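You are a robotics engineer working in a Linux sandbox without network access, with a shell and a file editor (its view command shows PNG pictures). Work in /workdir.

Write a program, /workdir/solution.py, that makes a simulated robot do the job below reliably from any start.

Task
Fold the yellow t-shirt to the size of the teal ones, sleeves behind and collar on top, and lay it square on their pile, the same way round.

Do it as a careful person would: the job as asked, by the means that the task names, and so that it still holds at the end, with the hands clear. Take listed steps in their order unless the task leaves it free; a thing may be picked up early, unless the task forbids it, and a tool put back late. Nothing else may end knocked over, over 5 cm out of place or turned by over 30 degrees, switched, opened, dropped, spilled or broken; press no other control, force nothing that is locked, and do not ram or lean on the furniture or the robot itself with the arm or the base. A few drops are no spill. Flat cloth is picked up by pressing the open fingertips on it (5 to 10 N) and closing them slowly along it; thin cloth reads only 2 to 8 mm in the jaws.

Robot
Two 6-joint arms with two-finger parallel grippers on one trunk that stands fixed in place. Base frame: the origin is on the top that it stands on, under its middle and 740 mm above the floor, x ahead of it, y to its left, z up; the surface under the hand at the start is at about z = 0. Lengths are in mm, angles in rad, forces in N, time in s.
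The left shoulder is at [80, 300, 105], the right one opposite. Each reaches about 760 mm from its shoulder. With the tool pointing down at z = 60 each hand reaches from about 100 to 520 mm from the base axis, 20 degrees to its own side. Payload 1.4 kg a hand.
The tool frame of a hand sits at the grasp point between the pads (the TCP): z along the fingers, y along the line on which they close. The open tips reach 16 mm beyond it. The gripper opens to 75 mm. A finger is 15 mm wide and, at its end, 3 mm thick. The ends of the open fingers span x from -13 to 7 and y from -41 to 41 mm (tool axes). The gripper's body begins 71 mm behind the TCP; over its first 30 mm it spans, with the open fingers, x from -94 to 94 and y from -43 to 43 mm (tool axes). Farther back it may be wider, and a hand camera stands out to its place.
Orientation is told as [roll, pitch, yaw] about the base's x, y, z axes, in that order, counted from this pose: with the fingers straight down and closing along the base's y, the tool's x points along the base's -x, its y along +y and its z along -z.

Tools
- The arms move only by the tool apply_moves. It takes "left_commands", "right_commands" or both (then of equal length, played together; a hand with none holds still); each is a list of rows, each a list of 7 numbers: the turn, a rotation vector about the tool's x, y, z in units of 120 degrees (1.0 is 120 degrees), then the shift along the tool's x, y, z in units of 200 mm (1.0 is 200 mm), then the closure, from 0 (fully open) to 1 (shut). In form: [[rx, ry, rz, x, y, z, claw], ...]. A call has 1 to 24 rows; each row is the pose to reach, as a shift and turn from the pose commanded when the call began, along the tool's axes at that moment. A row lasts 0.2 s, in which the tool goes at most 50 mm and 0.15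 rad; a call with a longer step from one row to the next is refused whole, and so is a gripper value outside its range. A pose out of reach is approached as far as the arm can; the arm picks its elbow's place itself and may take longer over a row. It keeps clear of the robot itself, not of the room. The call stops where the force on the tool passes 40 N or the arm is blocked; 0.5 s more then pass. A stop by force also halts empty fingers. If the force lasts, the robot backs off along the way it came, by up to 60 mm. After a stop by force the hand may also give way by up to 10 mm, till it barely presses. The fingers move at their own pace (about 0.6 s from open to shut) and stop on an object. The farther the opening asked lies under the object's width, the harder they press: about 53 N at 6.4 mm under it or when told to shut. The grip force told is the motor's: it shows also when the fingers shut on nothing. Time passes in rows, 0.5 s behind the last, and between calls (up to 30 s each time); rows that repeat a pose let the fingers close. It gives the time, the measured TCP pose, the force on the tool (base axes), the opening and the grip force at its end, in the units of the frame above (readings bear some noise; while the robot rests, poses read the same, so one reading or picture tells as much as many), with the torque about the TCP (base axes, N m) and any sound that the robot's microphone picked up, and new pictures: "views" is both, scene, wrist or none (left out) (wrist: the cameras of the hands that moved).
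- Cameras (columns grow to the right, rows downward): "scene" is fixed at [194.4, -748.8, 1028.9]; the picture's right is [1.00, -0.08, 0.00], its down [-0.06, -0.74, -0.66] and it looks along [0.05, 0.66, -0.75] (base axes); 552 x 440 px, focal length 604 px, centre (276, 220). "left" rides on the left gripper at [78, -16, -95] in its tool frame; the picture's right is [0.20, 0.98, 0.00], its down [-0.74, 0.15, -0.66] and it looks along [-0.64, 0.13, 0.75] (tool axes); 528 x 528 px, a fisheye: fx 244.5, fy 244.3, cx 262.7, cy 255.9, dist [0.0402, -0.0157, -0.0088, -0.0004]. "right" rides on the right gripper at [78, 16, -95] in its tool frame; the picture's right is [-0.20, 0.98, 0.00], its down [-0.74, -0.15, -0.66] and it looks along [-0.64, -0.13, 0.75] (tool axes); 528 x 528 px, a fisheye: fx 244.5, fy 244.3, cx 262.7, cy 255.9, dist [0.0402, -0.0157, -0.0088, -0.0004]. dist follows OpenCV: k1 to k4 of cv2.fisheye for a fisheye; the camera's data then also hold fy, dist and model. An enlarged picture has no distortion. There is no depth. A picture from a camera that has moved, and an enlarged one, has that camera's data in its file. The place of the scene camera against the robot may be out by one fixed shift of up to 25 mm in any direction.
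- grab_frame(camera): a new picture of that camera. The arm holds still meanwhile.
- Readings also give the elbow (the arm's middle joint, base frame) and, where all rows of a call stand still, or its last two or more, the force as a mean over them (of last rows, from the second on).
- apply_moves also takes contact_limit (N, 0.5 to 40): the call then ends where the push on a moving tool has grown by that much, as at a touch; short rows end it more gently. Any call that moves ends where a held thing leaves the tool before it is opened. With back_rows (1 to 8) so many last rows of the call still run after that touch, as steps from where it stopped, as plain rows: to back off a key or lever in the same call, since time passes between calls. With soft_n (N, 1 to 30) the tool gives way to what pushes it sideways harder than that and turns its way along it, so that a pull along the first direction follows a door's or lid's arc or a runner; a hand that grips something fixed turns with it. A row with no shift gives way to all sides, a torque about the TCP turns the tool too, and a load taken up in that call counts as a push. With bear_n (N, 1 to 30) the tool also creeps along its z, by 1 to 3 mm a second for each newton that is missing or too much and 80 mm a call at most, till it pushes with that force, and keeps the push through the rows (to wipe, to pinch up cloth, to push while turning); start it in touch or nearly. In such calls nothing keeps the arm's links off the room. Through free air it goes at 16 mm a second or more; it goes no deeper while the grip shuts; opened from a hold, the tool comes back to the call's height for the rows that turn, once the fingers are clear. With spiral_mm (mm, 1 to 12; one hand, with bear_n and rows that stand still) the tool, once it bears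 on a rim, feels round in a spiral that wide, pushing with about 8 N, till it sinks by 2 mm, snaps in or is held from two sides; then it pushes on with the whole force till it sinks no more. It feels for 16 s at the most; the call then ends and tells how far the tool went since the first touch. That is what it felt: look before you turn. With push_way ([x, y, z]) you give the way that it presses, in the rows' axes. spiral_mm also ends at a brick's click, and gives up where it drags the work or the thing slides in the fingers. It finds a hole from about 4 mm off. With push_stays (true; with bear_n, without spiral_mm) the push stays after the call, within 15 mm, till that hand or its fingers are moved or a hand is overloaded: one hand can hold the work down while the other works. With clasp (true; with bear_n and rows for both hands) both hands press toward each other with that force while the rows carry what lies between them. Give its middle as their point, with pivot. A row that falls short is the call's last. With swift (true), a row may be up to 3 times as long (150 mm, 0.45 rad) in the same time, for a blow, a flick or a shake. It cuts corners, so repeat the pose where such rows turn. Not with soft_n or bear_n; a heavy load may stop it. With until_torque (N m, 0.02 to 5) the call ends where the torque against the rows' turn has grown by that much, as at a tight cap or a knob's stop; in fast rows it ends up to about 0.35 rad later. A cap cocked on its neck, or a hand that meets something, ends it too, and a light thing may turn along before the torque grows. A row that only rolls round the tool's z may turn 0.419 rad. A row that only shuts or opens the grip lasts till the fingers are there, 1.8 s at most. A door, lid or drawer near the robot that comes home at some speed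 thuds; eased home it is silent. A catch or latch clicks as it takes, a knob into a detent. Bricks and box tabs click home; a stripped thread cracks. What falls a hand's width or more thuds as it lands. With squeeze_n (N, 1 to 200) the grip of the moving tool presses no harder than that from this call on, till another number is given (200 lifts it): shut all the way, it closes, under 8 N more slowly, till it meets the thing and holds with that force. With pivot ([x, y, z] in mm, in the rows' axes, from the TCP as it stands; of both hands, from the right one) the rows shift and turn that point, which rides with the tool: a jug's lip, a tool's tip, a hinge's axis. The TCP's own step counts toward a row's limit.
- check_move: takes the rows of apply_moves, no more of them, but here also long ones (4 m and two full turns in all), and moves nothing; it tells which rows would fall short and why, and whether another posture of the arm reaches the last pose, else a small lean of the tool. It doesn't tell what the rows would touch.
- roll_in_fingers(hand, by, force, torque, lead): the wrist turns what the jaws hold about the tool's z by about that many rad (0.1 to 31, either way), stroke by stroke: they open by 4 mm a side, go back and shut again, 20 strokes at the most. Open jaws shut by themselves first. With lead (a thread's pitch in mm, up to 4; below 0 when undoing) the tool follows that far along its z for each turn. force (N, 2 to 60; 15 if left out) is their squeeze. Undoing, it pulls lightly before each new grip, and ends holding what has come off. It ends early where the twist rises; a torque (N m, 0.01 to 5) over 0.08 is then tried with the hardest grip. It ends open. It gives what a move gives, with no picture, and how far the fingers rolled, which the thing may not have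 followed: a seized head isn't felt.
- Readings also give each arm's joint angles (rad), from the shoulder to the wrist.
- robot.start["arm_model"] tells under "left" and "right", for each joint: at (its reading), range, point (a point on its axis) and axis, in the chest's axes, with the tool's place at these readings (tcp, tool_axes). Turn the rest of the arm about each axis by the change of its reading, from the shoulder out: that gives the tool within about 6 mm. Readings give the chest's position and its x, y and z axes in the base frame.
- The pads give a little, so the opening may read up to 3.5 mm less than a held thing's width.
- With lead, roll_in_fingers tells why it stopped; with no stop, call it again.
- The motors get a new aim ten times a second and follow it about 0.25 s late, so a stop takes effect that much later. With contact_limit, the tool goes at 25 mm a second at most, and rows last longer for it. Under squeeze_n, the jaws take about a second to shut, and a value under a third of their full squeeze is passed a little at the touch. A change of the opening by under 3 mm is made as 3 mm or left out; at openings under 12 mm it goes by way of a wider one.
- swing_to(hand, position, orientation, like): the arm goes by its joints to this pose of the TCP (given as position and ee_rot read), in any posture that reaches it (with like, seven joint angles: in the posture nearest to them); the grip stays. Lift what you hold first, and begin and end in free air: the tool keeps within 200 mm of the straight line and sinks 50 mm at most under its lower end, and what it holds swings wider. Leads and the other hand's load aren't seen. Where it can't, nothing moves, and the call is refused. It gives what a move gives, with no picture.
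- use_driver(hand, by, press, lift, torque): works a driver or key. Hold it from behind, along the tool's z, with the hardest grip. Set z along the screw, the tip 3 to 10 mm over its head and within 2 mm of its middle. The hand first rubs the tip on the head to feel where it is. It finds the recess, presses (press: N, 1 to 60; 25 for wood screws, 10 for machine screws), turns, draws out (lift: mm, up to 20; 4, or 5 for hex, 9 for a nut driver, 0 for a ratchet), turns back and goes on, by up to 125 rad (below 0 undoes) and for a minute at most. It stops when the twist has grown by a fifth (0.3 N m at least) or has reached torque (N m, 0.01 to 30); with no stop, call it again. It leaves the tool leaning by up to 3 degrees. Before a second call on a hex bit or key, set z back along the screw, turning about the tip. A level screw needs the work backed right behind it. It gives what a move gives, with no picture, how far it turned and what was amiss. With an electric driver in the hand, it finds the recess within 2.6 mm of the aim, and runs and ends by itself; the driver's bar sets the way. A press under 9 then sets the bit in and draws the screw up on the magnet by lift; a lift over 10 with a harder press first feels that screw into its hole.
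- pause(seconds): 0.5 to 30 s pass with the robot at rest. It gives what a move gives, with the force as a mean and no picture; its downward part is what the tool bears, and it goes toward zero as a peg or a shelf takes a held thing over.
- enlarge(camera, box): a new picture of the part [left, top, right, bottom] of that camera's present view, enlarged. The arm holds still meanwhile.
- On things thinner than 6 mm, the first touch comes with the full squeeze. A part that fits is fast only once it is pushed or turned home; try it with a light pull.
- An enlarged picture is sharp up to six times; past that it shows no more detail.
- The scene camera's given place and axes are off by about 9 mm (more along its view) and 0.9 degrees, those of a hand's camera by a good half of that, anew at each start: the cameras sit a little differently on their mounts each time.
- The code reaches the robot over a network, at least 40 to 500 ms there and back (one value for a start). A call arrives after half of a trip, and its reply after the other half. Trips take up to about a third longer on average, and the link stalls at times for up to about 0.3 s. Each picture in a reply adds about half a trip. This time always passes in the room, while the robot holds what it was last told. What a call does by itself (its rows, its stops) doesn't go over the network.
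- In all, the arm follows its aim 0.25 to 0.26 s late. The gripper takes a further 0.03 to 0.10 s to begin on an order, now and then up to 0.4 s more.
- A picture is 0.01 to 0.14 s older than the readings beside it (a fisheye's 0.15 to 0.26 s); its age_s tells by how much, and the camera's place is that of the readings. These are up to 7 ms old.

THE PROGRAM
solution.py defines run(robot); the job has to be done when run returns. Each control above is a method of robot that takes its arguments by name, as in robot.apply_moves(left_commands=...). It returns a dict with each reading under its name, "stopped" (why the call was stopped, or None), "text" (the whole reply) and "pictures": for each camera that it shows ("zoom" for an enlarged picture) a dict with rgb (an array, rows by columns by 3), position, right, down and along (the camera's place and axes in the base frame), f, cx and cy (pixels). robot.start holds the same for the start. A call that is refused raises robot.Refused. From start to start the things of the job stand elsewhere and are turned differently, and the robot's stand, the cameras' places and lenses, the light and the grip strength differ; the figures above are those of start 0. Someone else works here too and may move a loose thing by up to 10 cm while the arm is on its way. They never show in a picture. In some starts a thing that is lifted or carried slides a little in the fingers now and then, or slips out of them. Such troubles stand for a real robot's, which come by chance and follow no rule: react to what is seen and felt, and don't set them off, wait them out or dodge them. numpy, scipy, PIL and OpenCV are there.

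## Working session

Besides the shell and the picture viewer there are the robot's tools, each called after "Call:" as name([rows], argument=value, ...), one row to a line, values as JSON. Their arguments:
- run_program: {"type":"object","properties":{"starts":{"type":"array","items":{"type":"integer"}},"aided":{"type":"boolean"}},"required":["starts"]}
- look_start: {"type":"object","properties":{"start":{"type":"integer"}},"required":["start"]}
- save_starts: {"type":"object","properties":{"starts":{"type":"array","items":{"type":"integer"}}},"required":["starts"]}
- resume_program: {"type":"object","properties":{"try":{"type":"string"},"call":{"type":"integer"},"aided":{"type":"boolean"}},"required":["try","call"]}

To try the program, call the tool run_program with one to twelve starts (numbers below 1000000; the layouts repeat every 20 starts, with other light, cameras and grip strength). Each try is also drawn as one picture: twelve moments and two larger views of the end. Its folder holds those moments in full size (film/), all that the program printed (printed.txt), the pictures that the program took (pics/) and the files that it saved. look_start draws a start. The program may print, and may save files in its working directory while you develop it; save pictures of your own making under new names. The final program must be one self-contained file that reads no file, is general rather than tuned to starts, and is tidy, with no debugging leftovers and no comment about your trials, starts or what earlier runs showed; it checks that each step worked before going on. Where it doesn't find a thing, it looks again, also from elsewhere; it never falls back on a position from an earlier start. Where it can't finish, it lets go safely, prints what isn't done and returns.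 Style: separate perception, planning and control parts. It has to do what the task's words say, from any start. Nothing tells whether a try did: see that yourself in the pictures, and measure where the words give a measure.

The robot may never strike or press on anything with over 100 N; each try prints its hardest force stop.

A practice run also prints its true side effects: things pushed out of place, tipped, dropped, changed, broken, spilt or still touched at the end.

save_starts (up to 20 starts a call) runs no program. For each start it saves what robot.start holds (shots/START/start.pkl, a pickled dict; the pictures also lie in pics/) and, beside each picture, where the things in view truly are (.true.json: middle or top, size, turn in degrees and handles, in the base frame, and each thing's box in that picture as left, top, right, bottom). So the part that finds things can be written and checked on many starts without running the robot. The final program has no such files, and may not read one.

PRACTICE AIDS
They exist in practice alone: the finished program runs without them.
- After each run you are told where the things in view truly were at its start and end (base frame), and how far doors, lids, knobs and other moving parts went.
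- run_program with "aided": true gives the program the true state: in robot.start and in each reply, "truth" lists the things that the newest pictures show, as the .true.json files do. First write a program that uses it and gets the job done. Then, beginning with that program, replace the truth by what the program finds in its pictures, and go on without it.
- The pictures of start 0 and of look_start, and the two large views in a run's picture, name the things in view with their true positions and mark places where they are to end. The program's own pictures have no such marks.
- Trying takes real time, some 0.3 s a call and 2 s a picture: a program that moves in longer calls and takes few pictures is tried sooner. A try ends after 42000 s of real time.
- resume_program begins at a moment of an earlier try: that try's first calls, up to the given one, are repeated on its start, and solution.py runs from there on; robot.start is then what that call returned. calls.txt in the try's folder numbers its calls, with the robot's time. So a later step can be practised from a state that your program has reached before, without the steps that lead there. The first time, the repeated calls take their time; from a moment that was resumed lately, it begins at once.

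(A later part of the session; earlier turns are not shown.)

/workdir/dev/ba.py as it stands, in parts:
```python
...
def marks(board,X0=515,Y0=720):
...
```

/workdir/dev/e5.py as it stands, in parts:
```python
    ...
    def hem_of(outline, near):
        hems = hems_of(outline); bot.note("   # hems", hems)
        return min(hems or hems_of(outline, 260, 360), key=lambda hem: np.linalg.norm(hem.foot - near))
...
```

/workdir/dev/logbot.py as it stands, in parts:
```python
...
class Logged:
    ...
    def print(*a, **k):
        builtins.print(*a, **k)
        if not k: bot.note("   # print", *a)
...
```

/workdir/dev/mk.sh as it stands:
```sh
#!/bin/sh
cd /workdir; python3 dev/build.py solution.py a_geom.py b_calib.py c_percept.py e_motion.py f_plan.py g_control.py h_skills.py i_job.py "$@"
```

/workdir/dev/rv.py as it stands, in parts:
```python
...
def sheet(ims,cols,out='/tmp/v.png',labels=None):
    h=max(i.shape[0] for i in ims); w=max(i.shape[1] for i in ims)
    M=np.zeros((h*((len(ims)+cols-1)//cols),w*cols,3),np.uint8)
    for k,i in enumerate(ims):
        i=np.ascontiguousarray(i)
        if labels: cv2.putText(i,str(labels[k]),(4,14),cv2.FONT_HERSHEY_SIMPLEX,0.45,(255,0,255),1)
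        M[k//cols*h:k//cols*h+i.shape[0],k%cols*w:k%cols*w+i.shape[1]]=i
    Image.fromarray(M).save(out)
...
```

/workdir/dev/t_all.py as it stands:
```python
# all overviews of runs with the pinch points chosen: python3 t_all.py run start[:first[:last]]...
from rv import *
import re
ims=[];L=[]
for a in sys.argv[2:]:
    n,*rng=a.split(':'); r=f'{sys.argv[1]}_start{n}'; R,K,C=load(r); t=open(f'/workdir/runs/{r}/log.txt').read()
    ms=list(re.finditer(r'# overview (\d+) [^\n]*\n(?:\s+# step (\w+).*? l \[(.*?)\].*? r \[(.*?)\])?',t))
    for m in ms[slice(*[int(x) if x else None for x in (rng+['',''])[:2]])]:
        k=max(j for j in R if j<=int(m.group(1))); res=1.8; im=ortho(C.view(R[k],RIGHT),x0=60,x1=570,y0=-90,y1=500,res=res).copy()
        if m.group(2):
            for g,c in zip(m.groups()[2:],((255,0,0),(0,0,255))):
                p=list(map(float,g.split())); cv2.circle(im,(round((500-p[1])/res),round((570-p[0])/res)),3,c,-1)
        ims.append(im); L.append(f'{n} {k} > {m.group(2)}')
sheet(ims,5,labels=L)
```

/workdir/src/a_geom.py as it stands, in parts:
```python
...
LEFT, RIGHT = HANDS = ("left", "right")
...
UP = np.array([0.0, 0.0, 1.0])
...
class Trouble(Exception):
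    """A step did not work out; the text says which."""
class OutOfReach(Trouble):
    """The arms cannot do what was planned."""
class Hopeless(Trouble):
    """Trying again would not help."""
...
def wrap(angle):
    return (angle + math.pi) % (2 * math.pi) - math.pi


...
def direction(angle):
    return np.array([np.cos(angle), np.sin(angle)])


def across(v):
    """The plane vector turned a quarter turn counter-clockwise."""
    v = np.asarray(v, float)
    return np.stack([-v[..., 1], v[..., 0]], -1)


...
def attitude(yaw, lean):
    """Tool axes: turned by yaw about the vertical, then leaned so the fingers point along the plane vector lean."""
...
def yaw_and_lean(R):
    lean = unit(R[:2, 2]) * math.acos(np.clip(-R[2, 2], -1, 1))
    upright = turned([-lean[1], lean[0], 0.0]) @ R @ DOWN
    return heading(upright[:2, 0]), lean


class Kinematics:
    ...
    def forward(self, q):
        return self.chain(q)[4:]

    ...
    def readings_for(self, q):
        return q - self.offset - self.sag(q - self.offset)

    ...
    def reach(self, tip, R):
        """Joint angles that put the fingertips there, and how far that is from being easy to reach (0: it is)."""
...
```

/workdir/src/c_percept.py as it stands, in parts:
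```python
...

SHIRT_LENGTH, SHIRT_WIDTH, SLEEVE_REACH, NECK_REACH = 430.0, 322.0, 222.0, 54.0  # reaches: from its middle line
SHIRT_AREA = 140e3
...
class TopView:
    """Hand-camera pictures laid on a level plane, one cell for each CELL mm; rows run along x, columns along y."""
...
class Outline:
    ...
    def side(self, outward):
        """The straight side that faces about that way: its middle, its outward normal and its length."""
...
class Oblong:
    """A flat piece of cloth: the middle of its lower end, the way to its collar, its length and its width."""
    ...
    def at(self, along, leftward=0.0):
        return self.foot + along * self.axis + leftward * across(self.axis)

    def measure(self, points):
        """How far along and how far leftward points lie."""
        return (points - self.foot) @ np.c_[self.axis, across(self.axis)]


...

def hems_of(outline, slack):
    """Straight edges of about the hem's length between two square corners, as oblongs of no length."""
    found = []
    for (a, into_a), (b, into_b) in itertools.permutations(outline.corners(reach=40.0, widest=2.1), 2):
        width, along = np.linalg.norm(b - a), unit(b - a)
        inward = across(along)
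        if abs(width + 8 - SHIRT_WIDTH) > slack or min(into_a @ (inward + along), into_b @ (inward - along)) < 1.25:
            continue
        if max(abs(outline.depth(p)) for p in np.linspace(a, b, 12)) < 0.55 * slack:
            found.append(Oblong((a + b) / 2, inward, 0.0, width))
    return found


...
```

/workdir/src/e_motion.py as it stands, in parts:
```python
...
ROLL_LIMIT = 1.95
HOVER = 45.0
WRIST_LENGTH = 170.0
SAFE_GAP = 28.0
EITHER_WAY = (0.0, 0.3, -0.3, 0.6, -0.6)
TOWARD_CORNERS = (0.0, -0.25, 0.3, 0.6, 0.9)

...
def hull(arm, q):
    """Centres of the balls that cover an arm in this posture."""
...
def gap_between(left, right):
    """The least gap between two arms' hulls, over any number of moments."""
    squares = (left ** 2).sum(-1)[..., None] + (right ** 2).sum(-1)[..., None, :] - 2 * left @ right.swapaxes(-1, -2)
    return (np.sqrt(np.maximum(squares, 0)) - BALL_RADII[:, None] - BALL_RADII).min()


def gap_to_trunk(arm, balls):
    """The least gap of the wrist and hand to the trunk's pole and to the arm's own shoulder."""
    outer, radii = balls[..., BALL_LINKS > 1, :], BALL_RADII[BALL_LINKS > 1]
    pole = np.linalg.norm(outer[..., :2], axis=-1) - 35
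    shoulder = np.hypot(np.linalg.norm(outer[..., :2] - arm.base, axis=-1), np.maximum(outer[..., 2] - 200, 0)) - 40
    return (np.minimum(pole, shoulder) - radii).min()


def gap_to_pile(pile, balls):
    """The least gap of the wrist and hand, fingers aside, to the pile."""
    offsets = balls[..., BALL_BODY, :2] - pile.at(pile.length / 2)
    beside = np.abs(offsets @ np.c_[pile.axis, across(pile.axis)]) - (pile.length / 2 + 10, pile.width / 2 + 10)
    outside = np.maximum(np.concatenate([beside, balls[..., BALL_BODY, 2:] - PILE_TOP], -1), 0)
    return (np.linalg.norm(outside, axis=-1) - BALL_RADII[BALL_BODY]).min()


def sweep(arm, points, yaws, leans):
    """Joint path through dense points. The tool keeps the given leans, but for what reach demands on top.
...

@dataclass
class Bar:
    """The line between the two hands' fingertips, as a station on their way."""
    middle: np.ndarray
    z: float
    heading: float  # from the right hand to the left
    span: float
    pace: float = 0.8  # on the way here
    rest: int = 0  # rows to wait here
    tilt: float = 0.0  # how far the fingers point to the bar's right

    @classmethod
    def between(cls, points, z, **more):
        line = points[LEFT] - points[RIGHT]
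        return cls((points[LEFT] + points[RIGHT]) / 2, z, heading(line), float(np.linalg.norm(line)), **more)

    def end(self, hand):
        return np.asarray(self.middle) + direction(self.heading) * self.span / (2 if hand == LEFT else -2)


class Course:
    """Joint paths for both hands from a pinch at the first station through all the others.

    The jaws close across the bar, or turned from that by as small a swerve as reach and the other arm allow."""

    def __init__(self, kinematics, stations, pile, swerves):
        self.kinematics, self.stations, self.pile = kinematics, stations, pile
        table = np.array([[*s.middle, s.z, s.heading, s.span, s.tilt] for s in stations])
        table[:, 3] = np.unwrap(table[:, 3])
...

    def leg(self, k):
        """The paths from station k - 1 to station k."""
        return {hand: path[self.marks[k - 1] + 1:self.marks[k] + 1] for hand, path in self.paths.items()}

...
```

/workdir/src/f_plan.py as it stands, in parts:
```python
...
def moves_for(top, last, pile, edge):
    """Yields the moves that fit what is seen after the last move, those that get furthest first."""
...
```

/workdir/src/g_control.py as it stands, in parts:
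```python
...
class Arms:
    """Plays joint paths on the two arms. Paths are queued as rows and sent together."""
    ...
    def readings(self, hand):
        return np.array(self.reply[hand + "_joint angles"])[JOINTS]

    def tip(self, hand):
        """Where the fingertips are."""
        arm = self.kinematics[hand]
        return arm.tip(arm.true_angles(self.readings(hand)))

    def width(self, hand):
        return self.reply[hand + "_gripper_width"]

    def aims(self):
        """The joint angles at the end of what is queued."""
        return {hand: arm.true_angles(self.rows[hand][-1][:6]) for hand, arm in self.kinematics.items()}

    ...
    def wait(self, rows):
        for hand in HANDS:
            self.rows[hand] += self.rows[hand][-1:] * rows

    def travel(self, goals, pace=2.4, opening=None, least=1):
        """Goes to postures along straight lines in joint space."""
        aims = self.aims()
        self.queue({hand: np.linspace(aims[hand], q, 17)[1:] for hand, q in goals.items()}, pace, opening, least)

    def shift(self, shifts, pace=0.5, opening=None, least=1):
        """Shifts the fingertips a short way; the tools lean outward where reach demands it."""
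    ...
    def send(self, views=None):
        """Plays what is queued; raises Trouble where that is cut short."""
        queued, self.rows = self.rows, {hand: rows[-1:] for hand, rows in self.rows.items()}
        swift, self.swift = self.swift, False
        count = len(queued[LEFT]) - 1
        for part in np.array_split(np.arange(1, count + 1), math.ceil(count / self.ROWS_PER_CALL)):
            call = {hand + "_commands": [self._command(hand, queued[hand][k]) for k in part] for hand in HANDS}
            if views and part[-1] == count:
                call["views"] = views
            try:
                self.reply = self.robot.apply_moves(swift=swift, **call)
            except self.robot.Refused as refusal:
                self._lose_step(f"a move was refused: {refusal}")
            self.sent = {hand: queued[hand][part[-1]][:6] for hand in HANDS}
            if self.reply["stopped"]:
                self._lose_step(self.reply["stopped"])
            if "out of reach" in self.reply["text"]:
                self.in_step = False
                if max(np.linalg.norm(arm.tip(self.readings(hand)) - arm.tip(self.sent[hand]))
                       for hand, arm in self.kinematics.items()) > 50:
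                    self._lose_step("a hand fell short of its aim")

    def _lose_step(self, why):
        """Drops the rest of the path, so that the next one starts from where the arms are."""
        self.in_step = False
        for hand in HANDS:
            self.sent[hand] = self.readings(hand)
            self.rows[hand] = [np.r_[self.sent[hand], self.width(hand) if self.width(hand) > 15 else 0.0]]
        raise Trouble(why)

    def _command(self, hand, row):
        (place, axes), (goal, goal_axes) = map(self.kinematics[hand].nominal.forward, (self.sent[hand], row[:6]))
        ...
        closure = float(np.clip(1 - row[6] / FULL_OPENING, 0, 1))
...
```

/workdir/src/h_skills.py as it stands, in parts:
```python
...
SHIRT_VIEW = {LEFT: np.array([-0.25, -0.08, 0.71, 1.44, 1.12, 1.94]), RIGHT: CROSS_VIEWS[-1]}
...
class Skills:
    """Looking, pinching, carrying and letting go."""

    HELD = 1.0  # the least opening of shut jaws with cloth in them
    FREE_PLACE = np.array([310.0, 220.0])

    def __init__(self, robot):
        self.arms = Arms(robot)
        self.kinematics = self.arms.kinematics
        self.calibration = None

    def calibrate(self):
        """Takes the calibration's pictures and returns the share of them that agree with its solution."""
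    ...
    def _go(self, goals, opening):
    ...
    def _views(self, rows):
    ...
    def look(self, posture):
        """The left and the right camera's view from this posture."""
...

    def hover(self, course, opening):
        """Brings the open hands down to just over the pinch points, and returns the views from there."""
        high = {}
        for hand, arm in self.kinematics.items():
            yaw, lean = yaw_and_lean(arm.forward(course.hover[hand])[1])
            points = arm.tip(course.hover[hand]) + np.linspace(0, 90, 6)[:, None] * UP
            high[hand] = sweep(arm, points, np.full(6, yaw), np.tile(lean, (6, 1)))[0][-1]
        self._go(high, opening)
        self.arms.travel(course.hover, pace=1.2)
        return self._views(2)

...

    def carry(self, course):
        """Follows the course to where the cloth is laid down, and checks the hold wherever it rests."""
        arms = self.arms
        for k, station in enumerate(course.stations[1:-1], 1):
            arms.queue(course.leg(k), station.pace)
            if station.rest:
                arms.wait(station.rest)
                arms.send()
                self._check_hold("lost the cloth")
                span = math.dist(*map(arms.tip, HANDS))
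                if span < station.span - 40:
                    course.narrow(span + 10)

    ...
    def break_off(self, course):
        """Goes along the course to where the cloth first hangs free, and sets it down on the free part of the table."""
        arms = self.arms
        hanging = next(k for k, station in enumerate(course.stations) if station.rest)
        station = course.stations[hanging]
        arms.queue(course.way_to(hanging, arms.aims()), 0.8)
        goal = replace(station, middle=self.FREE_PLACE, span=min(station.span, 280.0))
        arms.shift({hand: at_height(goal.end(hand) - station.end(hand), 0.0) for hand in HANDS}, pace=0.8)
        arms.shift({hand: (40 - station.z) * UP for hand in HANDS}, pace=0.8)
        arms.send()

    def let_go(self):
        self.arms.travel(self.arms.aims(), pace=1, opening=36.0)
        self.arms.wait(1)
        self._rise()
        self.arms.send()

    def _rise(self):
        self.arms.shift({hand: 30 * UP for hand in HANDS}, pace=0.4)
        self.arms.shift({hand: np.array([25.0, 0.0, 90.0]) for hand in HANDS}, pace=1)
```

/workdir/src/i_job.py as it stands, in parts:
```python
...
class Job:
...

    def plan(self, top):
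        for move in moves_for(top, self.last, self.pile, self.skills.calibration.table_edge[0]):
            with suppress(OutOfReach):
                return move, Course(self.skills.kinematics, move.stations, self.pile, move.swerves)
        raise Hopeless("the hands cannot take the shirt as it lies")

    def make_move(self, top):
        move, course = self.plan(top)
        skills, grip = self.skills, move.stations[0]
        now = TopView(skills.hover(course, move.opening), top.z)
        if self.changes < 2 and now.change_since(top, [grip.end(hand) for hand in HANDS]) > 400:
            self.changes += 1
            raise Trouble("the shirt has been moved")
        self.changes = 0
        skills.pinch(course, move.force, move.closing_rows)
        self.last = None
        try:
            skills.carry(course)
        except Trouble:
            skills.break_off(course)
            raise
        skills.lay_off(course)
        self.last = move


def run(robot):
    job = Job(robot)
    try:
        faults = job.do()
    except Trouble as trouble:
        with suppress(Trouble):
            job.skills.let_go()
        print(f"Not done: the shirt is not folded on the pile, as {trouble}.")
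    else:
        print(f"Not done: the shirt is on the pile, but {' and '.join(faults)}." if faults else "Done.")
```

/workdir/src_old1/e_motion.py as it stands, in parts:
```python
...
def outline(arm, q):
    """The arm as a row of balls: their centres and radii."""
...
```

View /tmp/v.png

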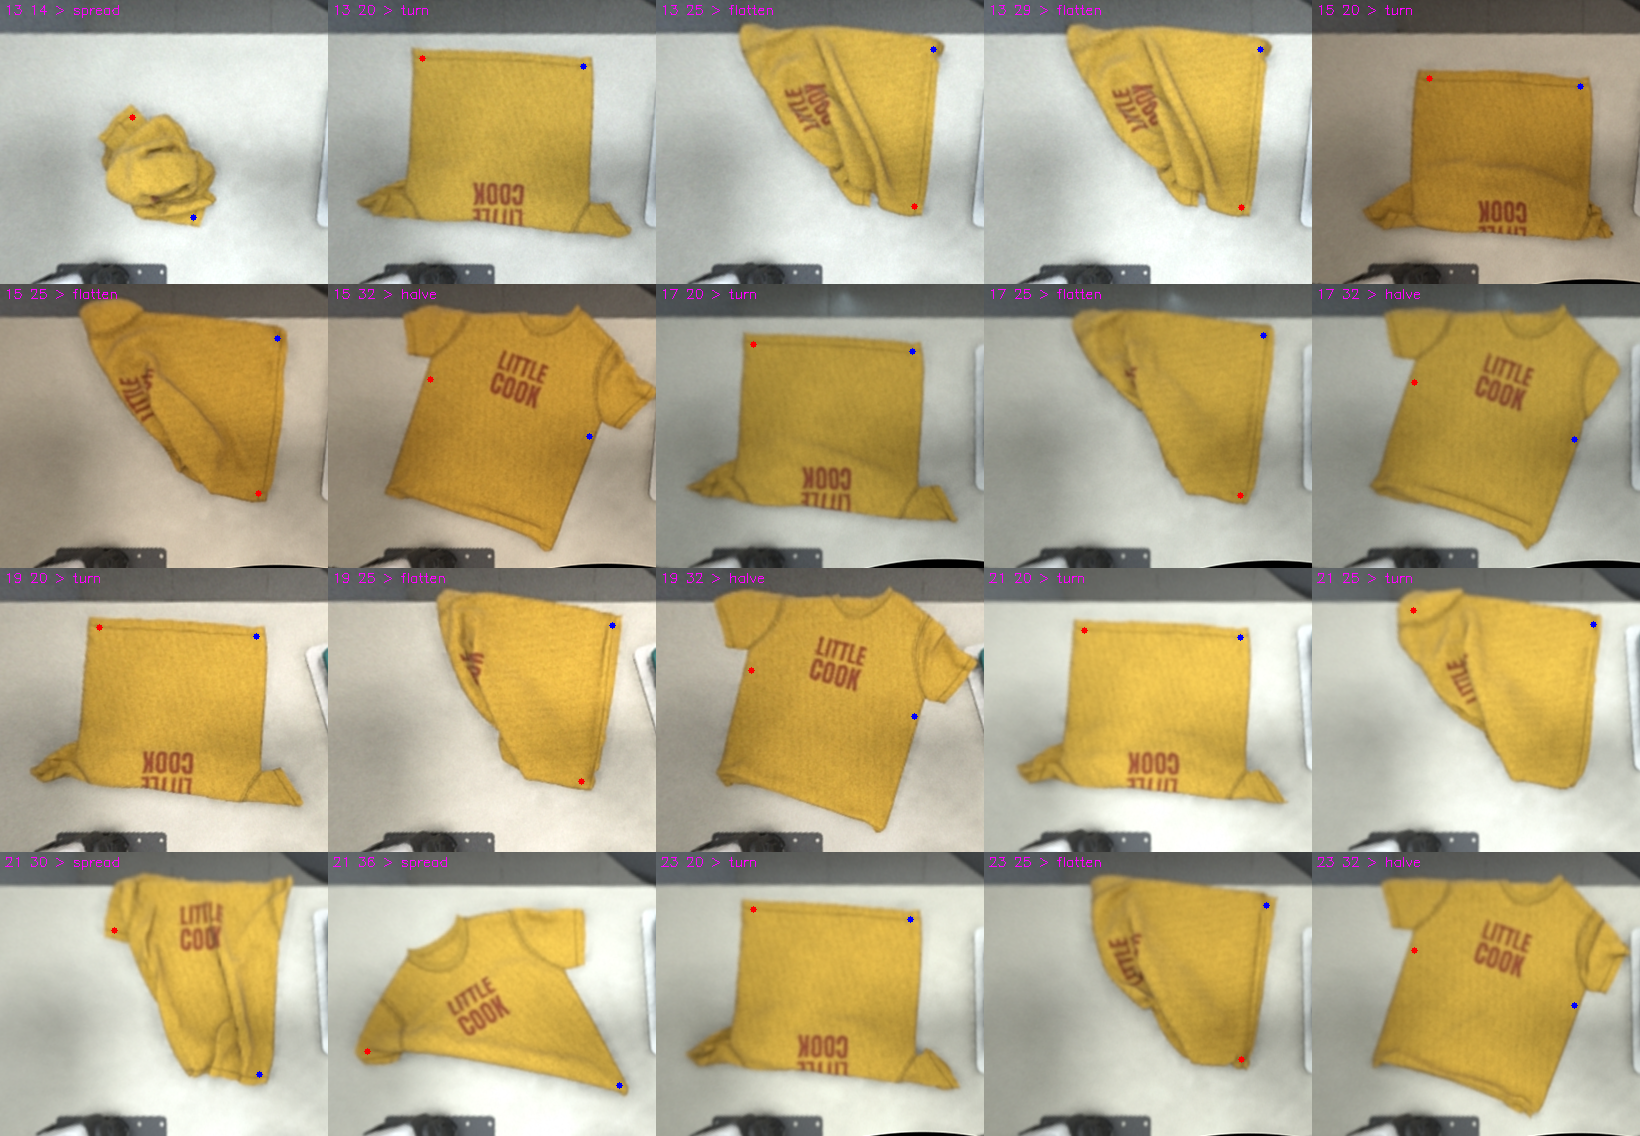

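```bash
cd /workdir/dev; python3 t_all.py 010 12:1:4 14:1:4 16:1:4 18:1:4 20:1:4 22:1:4; ls ../runs/010_start14 ../runs/010_start14/film | head -60 | tr '\n' ' '; tail -5 ../runs/010_start14/printed.txt
```

```text
../runs/010_start14: calibration.pkl calls.txt film film.png log.txt pics printed.txt r000.pkl r001.pkl r002.pkl r003.pkl r004.pkl r005.pkl r006.pkl r007.pkl r008.pkl r009.pkl r010.pkl r013.pkl r014.pkl r015.pkl r020.pkl r021.pkl r025.pkl r026.pkl r030.pkl r031.pkl r033.pkl r040.pkl r041.pkl solution.py  ../runs/010_start14/film: 00_0s.png 01_15s.png 02_28s.png 03_45s.png 04_60s.png 05_75s.png 06_85s.png 07_95s.png 08_114s.png 09_129s.png 10_148s.png 11_153s.png Done.
sim 41 calls, real 2463
```

View /tmp/v.png

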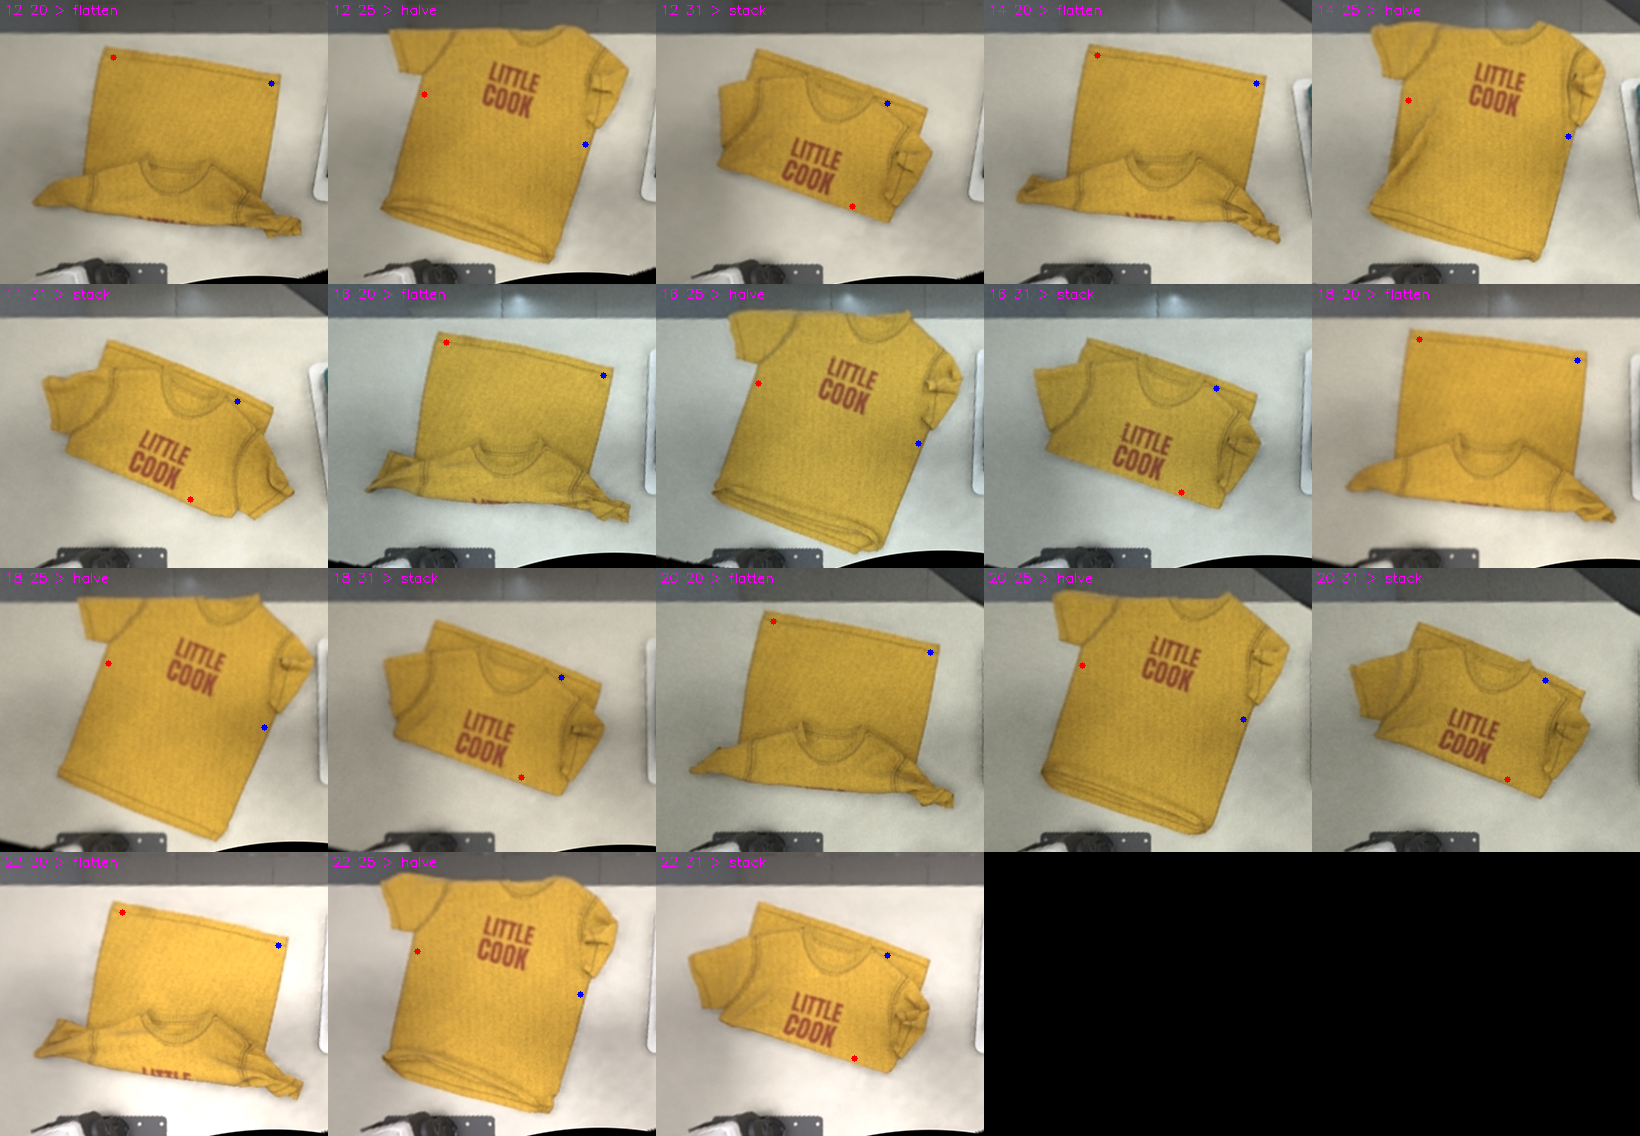

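```bash
cd /workdir/dev; python3 - <<'E'
from rv import *
ims=[]
for n in (14,16,17,20):
    im=np.array(Image.open(f'/workdir/runs/010_start{n}/film.png').convert('RGB')); print(im.shape)
    ims.append(im[int(im.shape[0]*0.6):])
sheet([cv2.resize(i,None,fx=0.6,fy=0.6,interpolation=cv2.INTER_AREA) for i in ims],2)
E
grep -h "shirt {" ../runs/00[89]*/log.txt | tail -12 | cut -c1-220
```

```text
(1000, 1280, 3)
(1000, 1280, 3)
(1000, 1280, 3)
(1000, 1280, 3)
      shirt {'centre': [316.0, 195.0, 5.0], 'top_z': 20.0, 'own_corners': [[494.0, 301.0, 2.0], [394.0, 3.0, 2.0], [231.0, -19.0, 7.0], [370.0, 408.0, 7.0]], 'lies_open': 0.6, 'neck': [402.0, 168.0, 6.0]}
      shirt {'centre': [312.0, 189.0, 6.0], 'top_z': 27.0, 'own_corners': [[482.0, 304.0, 2.0], [393.0, 7.0, 2.0], [220.0, -7.0, 7.0], [348.0, 405.0, 6.0]], 'lies_open': 0.56, 'neck': [401.0, 162.0, 6.0]}
      shirt {'centre': [311.0, 191.0, 10.0], 'top_z': 48.0, 'own_corners': [[482.0, 304.0, 2.0], [400.0, 27.0, 5.0], [219.0, 0.0, 7.0], [348.0, 405.0, 6.0]], 'lies_open': 0.55, 'neck': [399.0, 160.0, 9.0]}
      shirt {'centre': [331.0, 135.0, 231.0], 'top_z': 356.0, 'own_corners': [[374.0, 0.0, 105.0], [343.0, -4.0, 291.0], [291.0, 154.0, 217.0], [341.0, 176.0, 30.0]], 'lies_open': 0.12, 'neck': [380.0, 60.0, 256.0]}
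      shirt {'centre': [356.0, -126.0, 265.0], 'top_z': 381.0, 'own_corners': [[213.0, -102.0, 144.0], [220.0, -101.0, 335.0], [382.0, -79.0, 262.0], [409.0, -162.0, 63.0]], 'lies_open': 0.13, 'neck': [271.0, -135.0, 276
      shirt {'centre': [339.0, -279.0, 145.0], 'top_z': 252.0, 'own_corners': [[199.0, -213.0, 53.0], [201.0, -274.0, 206.0], [364.0, -267.0, 127.0], [413.0, -183.0, 63.0]], 'lies_open': 0.21, 'neck': [250.0, -304.0, 141
      shirt {'centre': [343.0, -229.0, 85.0], 'top_z': 162.0, 'own_corners': [[199.0, -212.0, 53.0], [208.0, -177.0, 113.0], [370.0, -206.0, 65.0], [412.0, -182.0, 64.0]], 'lies_open': 0.23, 'neck': [253.0, -262.0, 79.0]
      shirt {'centre': [349.0, -189.0, 61.0], 'top_z': 94.0, 'own_corners': [[200.0, -198.0, 51.0], [218.0, -112.0, 60.0], [368.0, -189.0, 69.0], [405.0, -181.0, 64.0]], 'lies_open': 0.31, 'neck': [262.0, -205.0, 61.0]}
      shirt {'centre': [349.0, -190.0, 61.0], 'top_z': 90.0, 'own_corners': [[200.0, -198.0, 51.0], [218.0, -110.0, 56.0], [369.0, -192.0, 68.0], [405.0, -181.0, 64.0]], 'lies_open': 0.31, 'neck': [262.0, -207.0, 60.0]}
      shirt {'centre': [349.0, -190.0, 61.0], 'top_z': 90.0, 'own_corners': [[200.0, -198.0, 51.0], [218.0, -110.0, 56.0], [369.0, -192.0, 68.0], [405.0, -181.0, 64.0]], 'lies_open': 0.31, 'neck': [262.0, -207.0, 60.0]}
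      shirt {'centre': [349.0, -190.0, 61.0], 'top_z': 90.0, 'own_corners': [[200.0, -198.0, 51.0], [218.0, -110.0, 56.0], [369.0, -192.0, 68.0], [405.0, -181.0, 64.0]], 'lies_open': 0.31, 'neck': [262.0, -207.0, 60.0]}
      shirt {'centre': [349.0, -190.0, 61.0], 'top_z': 90.0, 'own_corners': [[200.0, -198.0, 51.0], [218.0, -110.0, 56.0], [369.0, -192.0, 68.0], [405.0, -181.0, 64.0]], 'lies_open': 0.31, 'neck': [262.0, -207.0, 60.0]}
```

View /tmp/v.png

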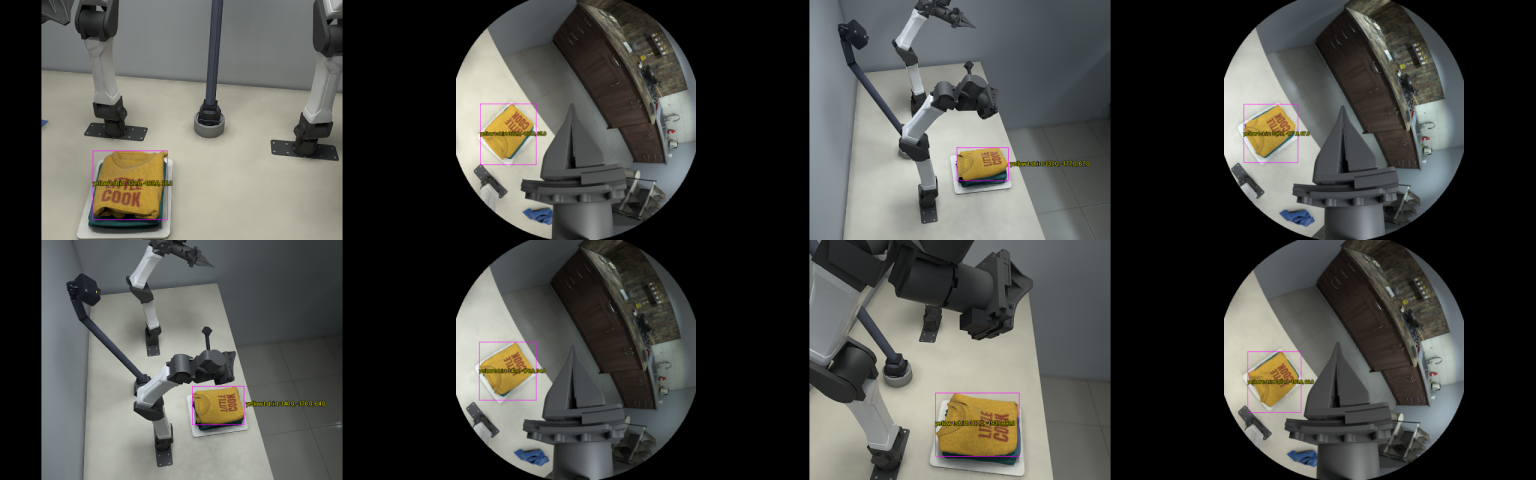

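```bash
cd /workdir/src; python3 - <<'E'
import re
def sub(f,a,b):
    s=open(f).read(); assert s.count(a)==1,(f,a,s.count(a)); open(f,'w').write(s.replace(a,b))
def between(f,a,b,new):
    s=open(f).read(); i=s.index(a); j=s.index(b,i); open(f,'w').write(s[:i]+new+s[j:])

# ---- motion
sub('e_motion.py','''SAFE_GAP = 28.0
''','''SAFE_GAP = 28.0
GUARD_GAP = 20.0  # the like for the arms as they are read, which is what the robot's own guard goes by
''')
sub('e_motion.py','''    tilt: float = 0.0  # how far the fingers point to the bar's right
''','''    tilts: tuple = (0.0, 0.0)  # how far each hand's fingers point to the bar's right
''')
sub('e_motion.py','''@dataclass
class Bar:''','''def raised(arm, q, rise):
    """The posture with the fingertips so much higher."""
    yaw, lean = yaw_and_lean(arm.forward(q)[1])
    return sweep(arm, arm.tip(q) + np.linspace(0, rise, 6)[:, None] * UP, np.full(6, yaw), np.tile(lean, (6, 1)))[0][-1]


def crowding(gap, safe):
    return max(safe - gap, 0) ** 2 / 100


@dataclass
class Bar:''')
between('e_motion.py','class Course:','    def leg(self','''@dataclass(eq=False)
class Hold:
    """One way for a hand to pinch the cloth and carry it."""
    high: np.ndarray  # the posture from which it comes down
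    hover: np.ndarray
    give: np.ndarray  # the joints' deflection when it presses on the cloth
    path: np.ndarray
    cost: float
    hulls: np.ndarray  # along the way, as the arm is
    read_hulls: np.ndarray  # and as it is read


class Course:
    """Joint paths for both hands from a pinch at the first station through all the others.

    The jaws close across the bar, or turned from that by as small a swerve as reach and the other arm allow."""

    def __init__(self, kinematics, stations, pile, swerves):
        self.kinematics, self.stations, self.pile = kinematics, stations, pile
        table = np.array([[*s.middle, s.z, s.heading, s.span, *s.tilts] for s in stations])
        table[:, 3] = np.unwrap(table[:, 3])
        lengths = np.linalg.norm(np.diff(table, axis=0) * (1, 1, 1, 200, 0.5, 70, 70), axis=1)
        counts = np.ceil(lengths / 18 + 1e-6).astype(int)
        self.marks = np.r_[0, np.cumsum(counts)]
        self.table = np.array([np.interp(np.arange(self.marks[-1] + 1), self.marks, column) for column in table.T]).T
        self.options = {hand: list(self._holds(hand, choice)) for hand, choice in zip(HANDS, swerves)}
        self._choose()

    def _choose(self):
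        self.cost = math.inf
        for left, right in sorted(itertools.product(*self.options.values()), key=lambda pair: pair[0].cost + pair[1].cost):
            cost = left.cost + right.cost
            if cost >= self.cost:
                break
            cost += max(crowding(gap_between(left.hulls, right.hulls), SAFE_GAP + 10),
                        crowding(gap_between(left.read_hulls, right.read_hulls), GUARD_GAP + 10))
            if cost < self.cost:
                self.cost, self.holds = cost, {LEFT: left, RIGHT: right}
        if self.cost > 12:
            raise OutOfReach("the hands cannot take the cloth that way")
        self.paths = {hand: hold.path for hand, hold in self.holds.items()}

    def rule_out(self, hands):
        """Chooses anew, without the ways in which these hands were to pinch."""
        for hand in hands:
            self.options[hand] = [hold for hold in self.options[hand] if hold.hover is not self.holds[hand].hover]
        self._choose()

    def _holds(self, hand, swerves):
        arm, table = self.kinematics[hand], self.table
        along = direction(table[:, 3]).T
        inward, tilts = along * (-1 if hand == LEFT else 1), -across(along) * table[:, 5 + HANDS.index(hand), None]
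        points = np.c_[table[:, :2] - inward * table[:, 4:5] / 2, table[:, 2]]
        settled = np.clip(np.arange(len(points)) / 8, 0, 1)[:, None]
        aloft = np.interp(np.arange(len(points)), (self.marks[1], len(points) / 2), (0, 1))
        for flip, swerve, spread in itertools.product((0, math.pi), swerves, (0.0, 0.3, 0.6)):
            yaw = table[0, 3] + flip + (swerve if hand == LEFT else -swerve)
            leans = np.linspace(-0.75, 0.75, 31)[:, None] * direction(yaw)
            axes = attitude(yaw, leans + tilts[0])
            hovers, strain = arm.reach(points[0] + HOVER * UP, axes)
            touches, more_strain = arm.reach(points[0], axes)
            k = np.argmin(100 * (strain + more_strain) + np.linalg.norm(leans - spread * inward[0], axis=1))
            if strain[k] + more_strain[k] > 0.02:
                continue
            hover, give = hovers[k], arm.give(touches[k], -PINCH_FORCE * UP)
            high = raised(arm, hover, 2 * HOVER)
            wished = (1 - settled) * leans[k] + settled * spread * inward + tilts
            azimuth = arm.azimuth(points[:, :2] - 0.5 * WRIST_LENGTH * wished)
            roll = wrap(yaw - azimuth[0]) + table[:, 3] - table[0, 3] - (azimuth - azimuth[0])
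            limit = ROLL_LIMIT + (1 - settled[:, 0]) * max(abs(roll[0]) - ROLL_LIMIT, 0)
            for twist in (0.0, 0.5, -0.5):
                held = np.clip(roll + twist * aloft, -limit, limit)
                path, cost = sweep(arm, points, azimuth + held, wished)
                cost += 2 * swerve ** 2 + 1.5 * (leans[k] ** 2).sum() + 0.3 * spread + 2 * (roll - held)[-1] ** 2
                if cost < 12:
                    postures = [high, hover, *path[::3], path[-1]]
                    hulls = np.array([hull(arm, q) for q in postures])
                    read = np.array([hull(arm.nominal, arm.readings_for(q)) for q in (path[0] + give, *postures)])
                    cost += max(crowding(gap_to_trunk(arm, hulls), SAFE_GAP), crowding(gap_to_trunk(arm, read), GUARD_GAP))
                    cost += crowding(gap_to_pile(self.pile, hulls), SAFE_GAP)
                    yield Hold(high, hover, give, path, cost, hulls, read)

    def sketch(self, count):
        """So many postures for each hand that stand for the whole course: hovering, pressing and carrying."""
        fill = np.linspace(0, self.marks[-1], count - 1 - len(self.marks)).round().astype(int)
        places = np.union1d(self.marks, fill)[1:]
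        return {hand: [hold.hover, hold.path[0] + hold.give, *hold.path[places]] for hand, hold in self.holds.items()}

''')
sub('e_motion.py','HOVER = 45.0\n','HOVER = 45.0\nPINCH_FORCE = 8.0\n')

# ---- control
sub('g_control.py','''            if "out of reach" in self.reply["text"]:
                self.in_step = False
                if max(np.linalg.norm(arm.tip(self.readings(hand)) - arm.tip(self.sent[hand]))
                       for hand, arm in self.kinematics.items()) > 50:
                    self._lose_step("a hand fell short of its aim")
''','''            if "out of reach" in self.reply["text"]:
                self._lose_step("a hand fell short of its aim")

    def rehearse(self, paths):
        """The hands that the robot says would fall short on these paths. Nothing moves."""
        call = {hand + "_commands": [self._command(hand, np.r_[self.kinematics[hand].readings_for(q), self.rows[hand][-1][6]])
                                     for q in path] for hand, path in paths.items()}
        try:
            text = self.robot.check_move(**call)["text"]
        except self.robot.Refused:
            return []
        return [hand for hand in HANDS if f"{hand} hand would fall short" in text]
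''')

# ---- skills
between('h_skills.py','    def hover(self','    def carry(self','''    def approach(self, course, opening):
        """Brings the open hands high over the pinch points. Returns the hands that cannot follow the course."""
        try:
            self._go({hand: hold.high for hand, hold in course.holds.items()}, opening)
            self.arms.send()
        except Trouble:
            self.look(SHIRT_VIEW)
            return HANDS
        return self.arms.rehearse(course.sketch(Arms.ROWS_PER_CALL))

    def hover(self, course):
        """Comes down to just over the pinch points, and returns the views from there."""
        self.arms.travel({hand: hold.hover for hand, hold in course.holds.items()}, pace=1.2)
        return self._views(2)

    def pinch(self, course, rows):
        """Presses the open fingertips on the cloth, by aiming as far under it as the arms give, and closes them."""
        def pressing(share):
            return {hand: hold.path[0] + share * hold.give for hand, hold in course.holds.items()}

        arms = self.arms
        arms.travel({hand: 0.72 * hold.path[0] + 0.28 * hold.hover for hand, hold in course.holds.items()}, pace=0.5)
        for share, pace in (0.0, 0.16), (0.3, 0.16), (1.0, 0.35):
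            arms.travel(pressing(share), pace=pace)
        arms.wait(2)
        arms.travel(pressing(0.8), pace=1, opening=0.0, least=rows)
        arms.wait(2)
        arms.send()
        arms.travel(pressing(0.0), pace=1)
        self._check_hold("caught no cloth")

    def _check_hold(self, fault):
        for hand in HANDS:
            if not self.HELD[0] < self.arms.width(hand) < self.HELD[1]:
                raise Trouble(f"the {hand} hand {fault}")

''')
sub('h_skills.py','HELD = 1.0  # the least opening of shut jaws with cloth in them','HELD = (1.0, 15.0)  # openings of shut jaws with cloth in them')
sub('h_skills.py','FREE_PLACE = np.array([310.0, 220.0])','FREE_PLACE = np.array([430.0, 220.0])')
sub('h_skills.py','and sets it down on the free part of the table.','and trails it out on the free part of the table.')
sub('h_skills.py','''        arms.shift({hand: (40 - station.z) * UP for hand in HANDS}, pace=0.8)
''','''        arms.shift({hand: (160 - station.z) * UP for hand in HANDS}, pace=0.8)
        arms.shift({hand: np.array([-200.0, 0.0, -130.0]) for hand in HANDS}, pace=0.8)
''')
between('h_skills.py','    def let_go(self','    def _rise','''    def let_go(self):
        self.arms.travel(self.arms.aims(), pace=1, opening=36.0)
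        self.arms.wait(1)
        self._rise()
        with suppress(Trouble):
            self.arms.send()

''')

# ---- job
between('i_job.py','    def plan(self','        if self.changes < 2','''    def approach(self, top):
        """Goes to the start of the best move that the arms can make; returns it and its course."""
        for move in moves_for(top, self.last, self.pile, self.skills.calibration.table_edge[0]):
            with suppress(OutOfReach):
                course = Course(self.skills.kinematics, move.stations, self.pile, move.swerves)
                while hands := self.skills.approach(course, move.opening):
                    course.rule_out(hands)
                return move, course
        raise Hopeless("the hands cannot take the shirt as it lies")

    def make_move(self, top):
        move, course = self.approach(top)
        skills, grip = self.skills, move.stations[0]
        now = TopView(skills.hover(course), top.z)
''')
sub('i_job.py','skills.pinch(course, move.force, move.closing_rows)','skills.pinch(course, move.closing_rows)')
sub('i_job.py','''        with suppress(Trouble):
            job.skills.let_go()
''','''        job.skills.let_go()
''')

# ---- perception
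sub('c_percept.py','SHIRT_LENGTH, SHIRT_WIDTH, SLEEVE_REACH, NECK_REACH = 430.0, 322.0, 222.0, 54.0  # reaches: from its middle line','SHIRT_LENGTH, SHIRT_WIDTH, SLEEVE_REACH = 430.0, 322.0, 222.0  # the reach is from its middle line')
sub('c_percept.py','''def hems_of(outline, slack):''','''def hem_of(outline, axis):
    """The hem, as an oblong of no length, if the shirt ends in one with its collar about that way."""
    middle, outward, straight = outline.side(-axis)
    hem = Oblong(middle, -outward, 0.0, 0.0)
    along, leftward = hem.measure(outline.points).T
    ends = leftward[along < 25]
    hem.foot, hem.width = hem.at(0.0, (ends.max() + ends.min()) / 2), np.ptp(ends)
    return hem if abs(hem.width + 8 - SHIRT_WIDTH) < 40 and straight > 0.5 * hem.width and along.min() > -15 else None


def hems_of(outline, slack):''')
E
grep -n "def hem_grip" -A8 f_plan.py | head -3; cat ../dev/t_feas.py | head -40; cat ../dev/t_st.py; grep -n "" ../runs/010_start15/log.txt | sed -n '/# final/,$p' | cut -c1-230 | head -20
```

```text
59:def hem_grip(hem, left_first, edge):
60-    """Pinch points at the hem's corners; left_first gives the left hand the corner to the left of the axis."""
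61-    side = (hem.width / 2 - 12) * (1 if left_first else -1)
from rv import *
import time
R,K,C=load('006_start5')
PILE=Oblong(np.array([440.,-173]),np.array([-1.,0]),214,173,51)
def test(name,st,sw=EITHER_WAY,pile=PILE):
    t=time.time()
    try: c=Course(K,st,pile,sw)
    except OutOfReach:
        c=Course.__new__(Course)
        try: c.__init__(K,st,pile,sw)
        except OutOfReach: pass
        print(name,'FAIL',round(c.cost,1),getattr(c,'gap',None),{h:round(min([o[0] for o in c._options(h,sw)],default=-1),1) for h in HANDS}); return
    s=f'{name} cost {c.cost:.2f} gap {c.gap:.0f} t {time.time()-t:.1f}'
    for h in HANDS:
        p=c.paths[h]; yl=[yaw_and_lean(K[h].forward(q)[1]) for q in p]; e=max(np.linalg.norm(K[h].tip(p[m])-at_height(b.end(h),b.z)) for m,b in zip(c.marks,st))
        s+=f' | {h[0]} swerve {wrap(2*(yl[0][0]-st[0].heading))/2:.2f}>{wrap(2*(yl[-1][0]-st[-1].heading))/2:.2f} lean {yl[0][1]} max {max(np.linalg.norm(l) for _,l in yl):.1f} end {yl[-1][1]} trunk {gap_to_trunk(K[h],np.array([hull(K[h],q) for q in p])):.0f} pile {gap_to_pile(pile,np.array([hull(K[h],q) for q in p])):.0f} err {e:.0f}'
    g=[gap_between(hull(K[LEFT],a),hull(K[RIGHT],b)) for a,b in zip(*c.paths.values())]; s+=f' mingap at {np.argmin(g)}/{list(c.marks)}'.replace('np.int64','') if min(g)<30 else ''
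    print(s); return c
A=np.array
if __name__=='__main__':
  test('A1',spread_stations({LEFT:A([362.,267]),RIGHT:A([182.,159])},465,510))
  for ax in (math.pi,math.pi-.3):
    hem=Oblong(A([440.,170]),direction(ax),0,322); test('X',flatten_stations(hem_grip(hem,False),510),TOWARD_CORNERS); test('turn',turn_stations(hem_grip(hem,False)),TOWARD_CORNERS)
  hem=Oblong(A([334.,168]),direction(0.05-math.pi/2),0,322); test('X2',flatten_stations(hem_grip(hem,False),510),TOWARD_CORNERS)
  sh=Oblong(A([138.,250]),direction(1.24-math.pi/2),425,322)
  g=Bar.between({LEFT:sh.at(12,-90),RIGHT:sh.at(393,-90)},2); print(g.end(LEFT),g.end(RIGHT)); test('side',side_fold_stations(g,312,181,18))
  strip=Oblong(A([340.,195])+202*direction(1.24),-direction(1.24),425,181); print([strip.at(a,b).round() for a in (0,425) for b in (-90,90)]); test('half',half_fold_stations(strip,218))
# sheet of overviews: python3 t_st.py run stage starts...
from rv import *
import re
def stages(run):
    out={};cur='heap'
    for l in open(f'/workdir/runs/{run}/log.txt'):
        m=re.match(r'\s+# step (\w+)',l)
        if m: cur=m.group(1)
        m=re.match(r'\s+# overview (\d+)',l)
        if m: out[cur]=int(m.group(1))
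    return out
if __name__=='__main__':
    run,stage=sys.argv[1:3]; ims=[];L=[]
    for n in sys.argv[3:]:
        r=f'{run}_start{n}'; R,K,C=load(r); st=stages(r)
        for s in stage.split(','):
            if s in st:
                k=st[s]; ims.append(ortho(C.view(R[k],RIGHT),x0=80,x1=560,y0=-90,y1=500,res=1.5)); L.append(f'{n} {s} {k}')
    sheet(ims,4,labels=L)
102:   # final 46 ["its size is not the pile's"]
103:   # print Not done: the shirt is on the pile, but its size is not the pile's.
104:47 grab_frame rows 0 t=None real 1/2822   taken
105:   # print sim 47 calls, real 2822
```

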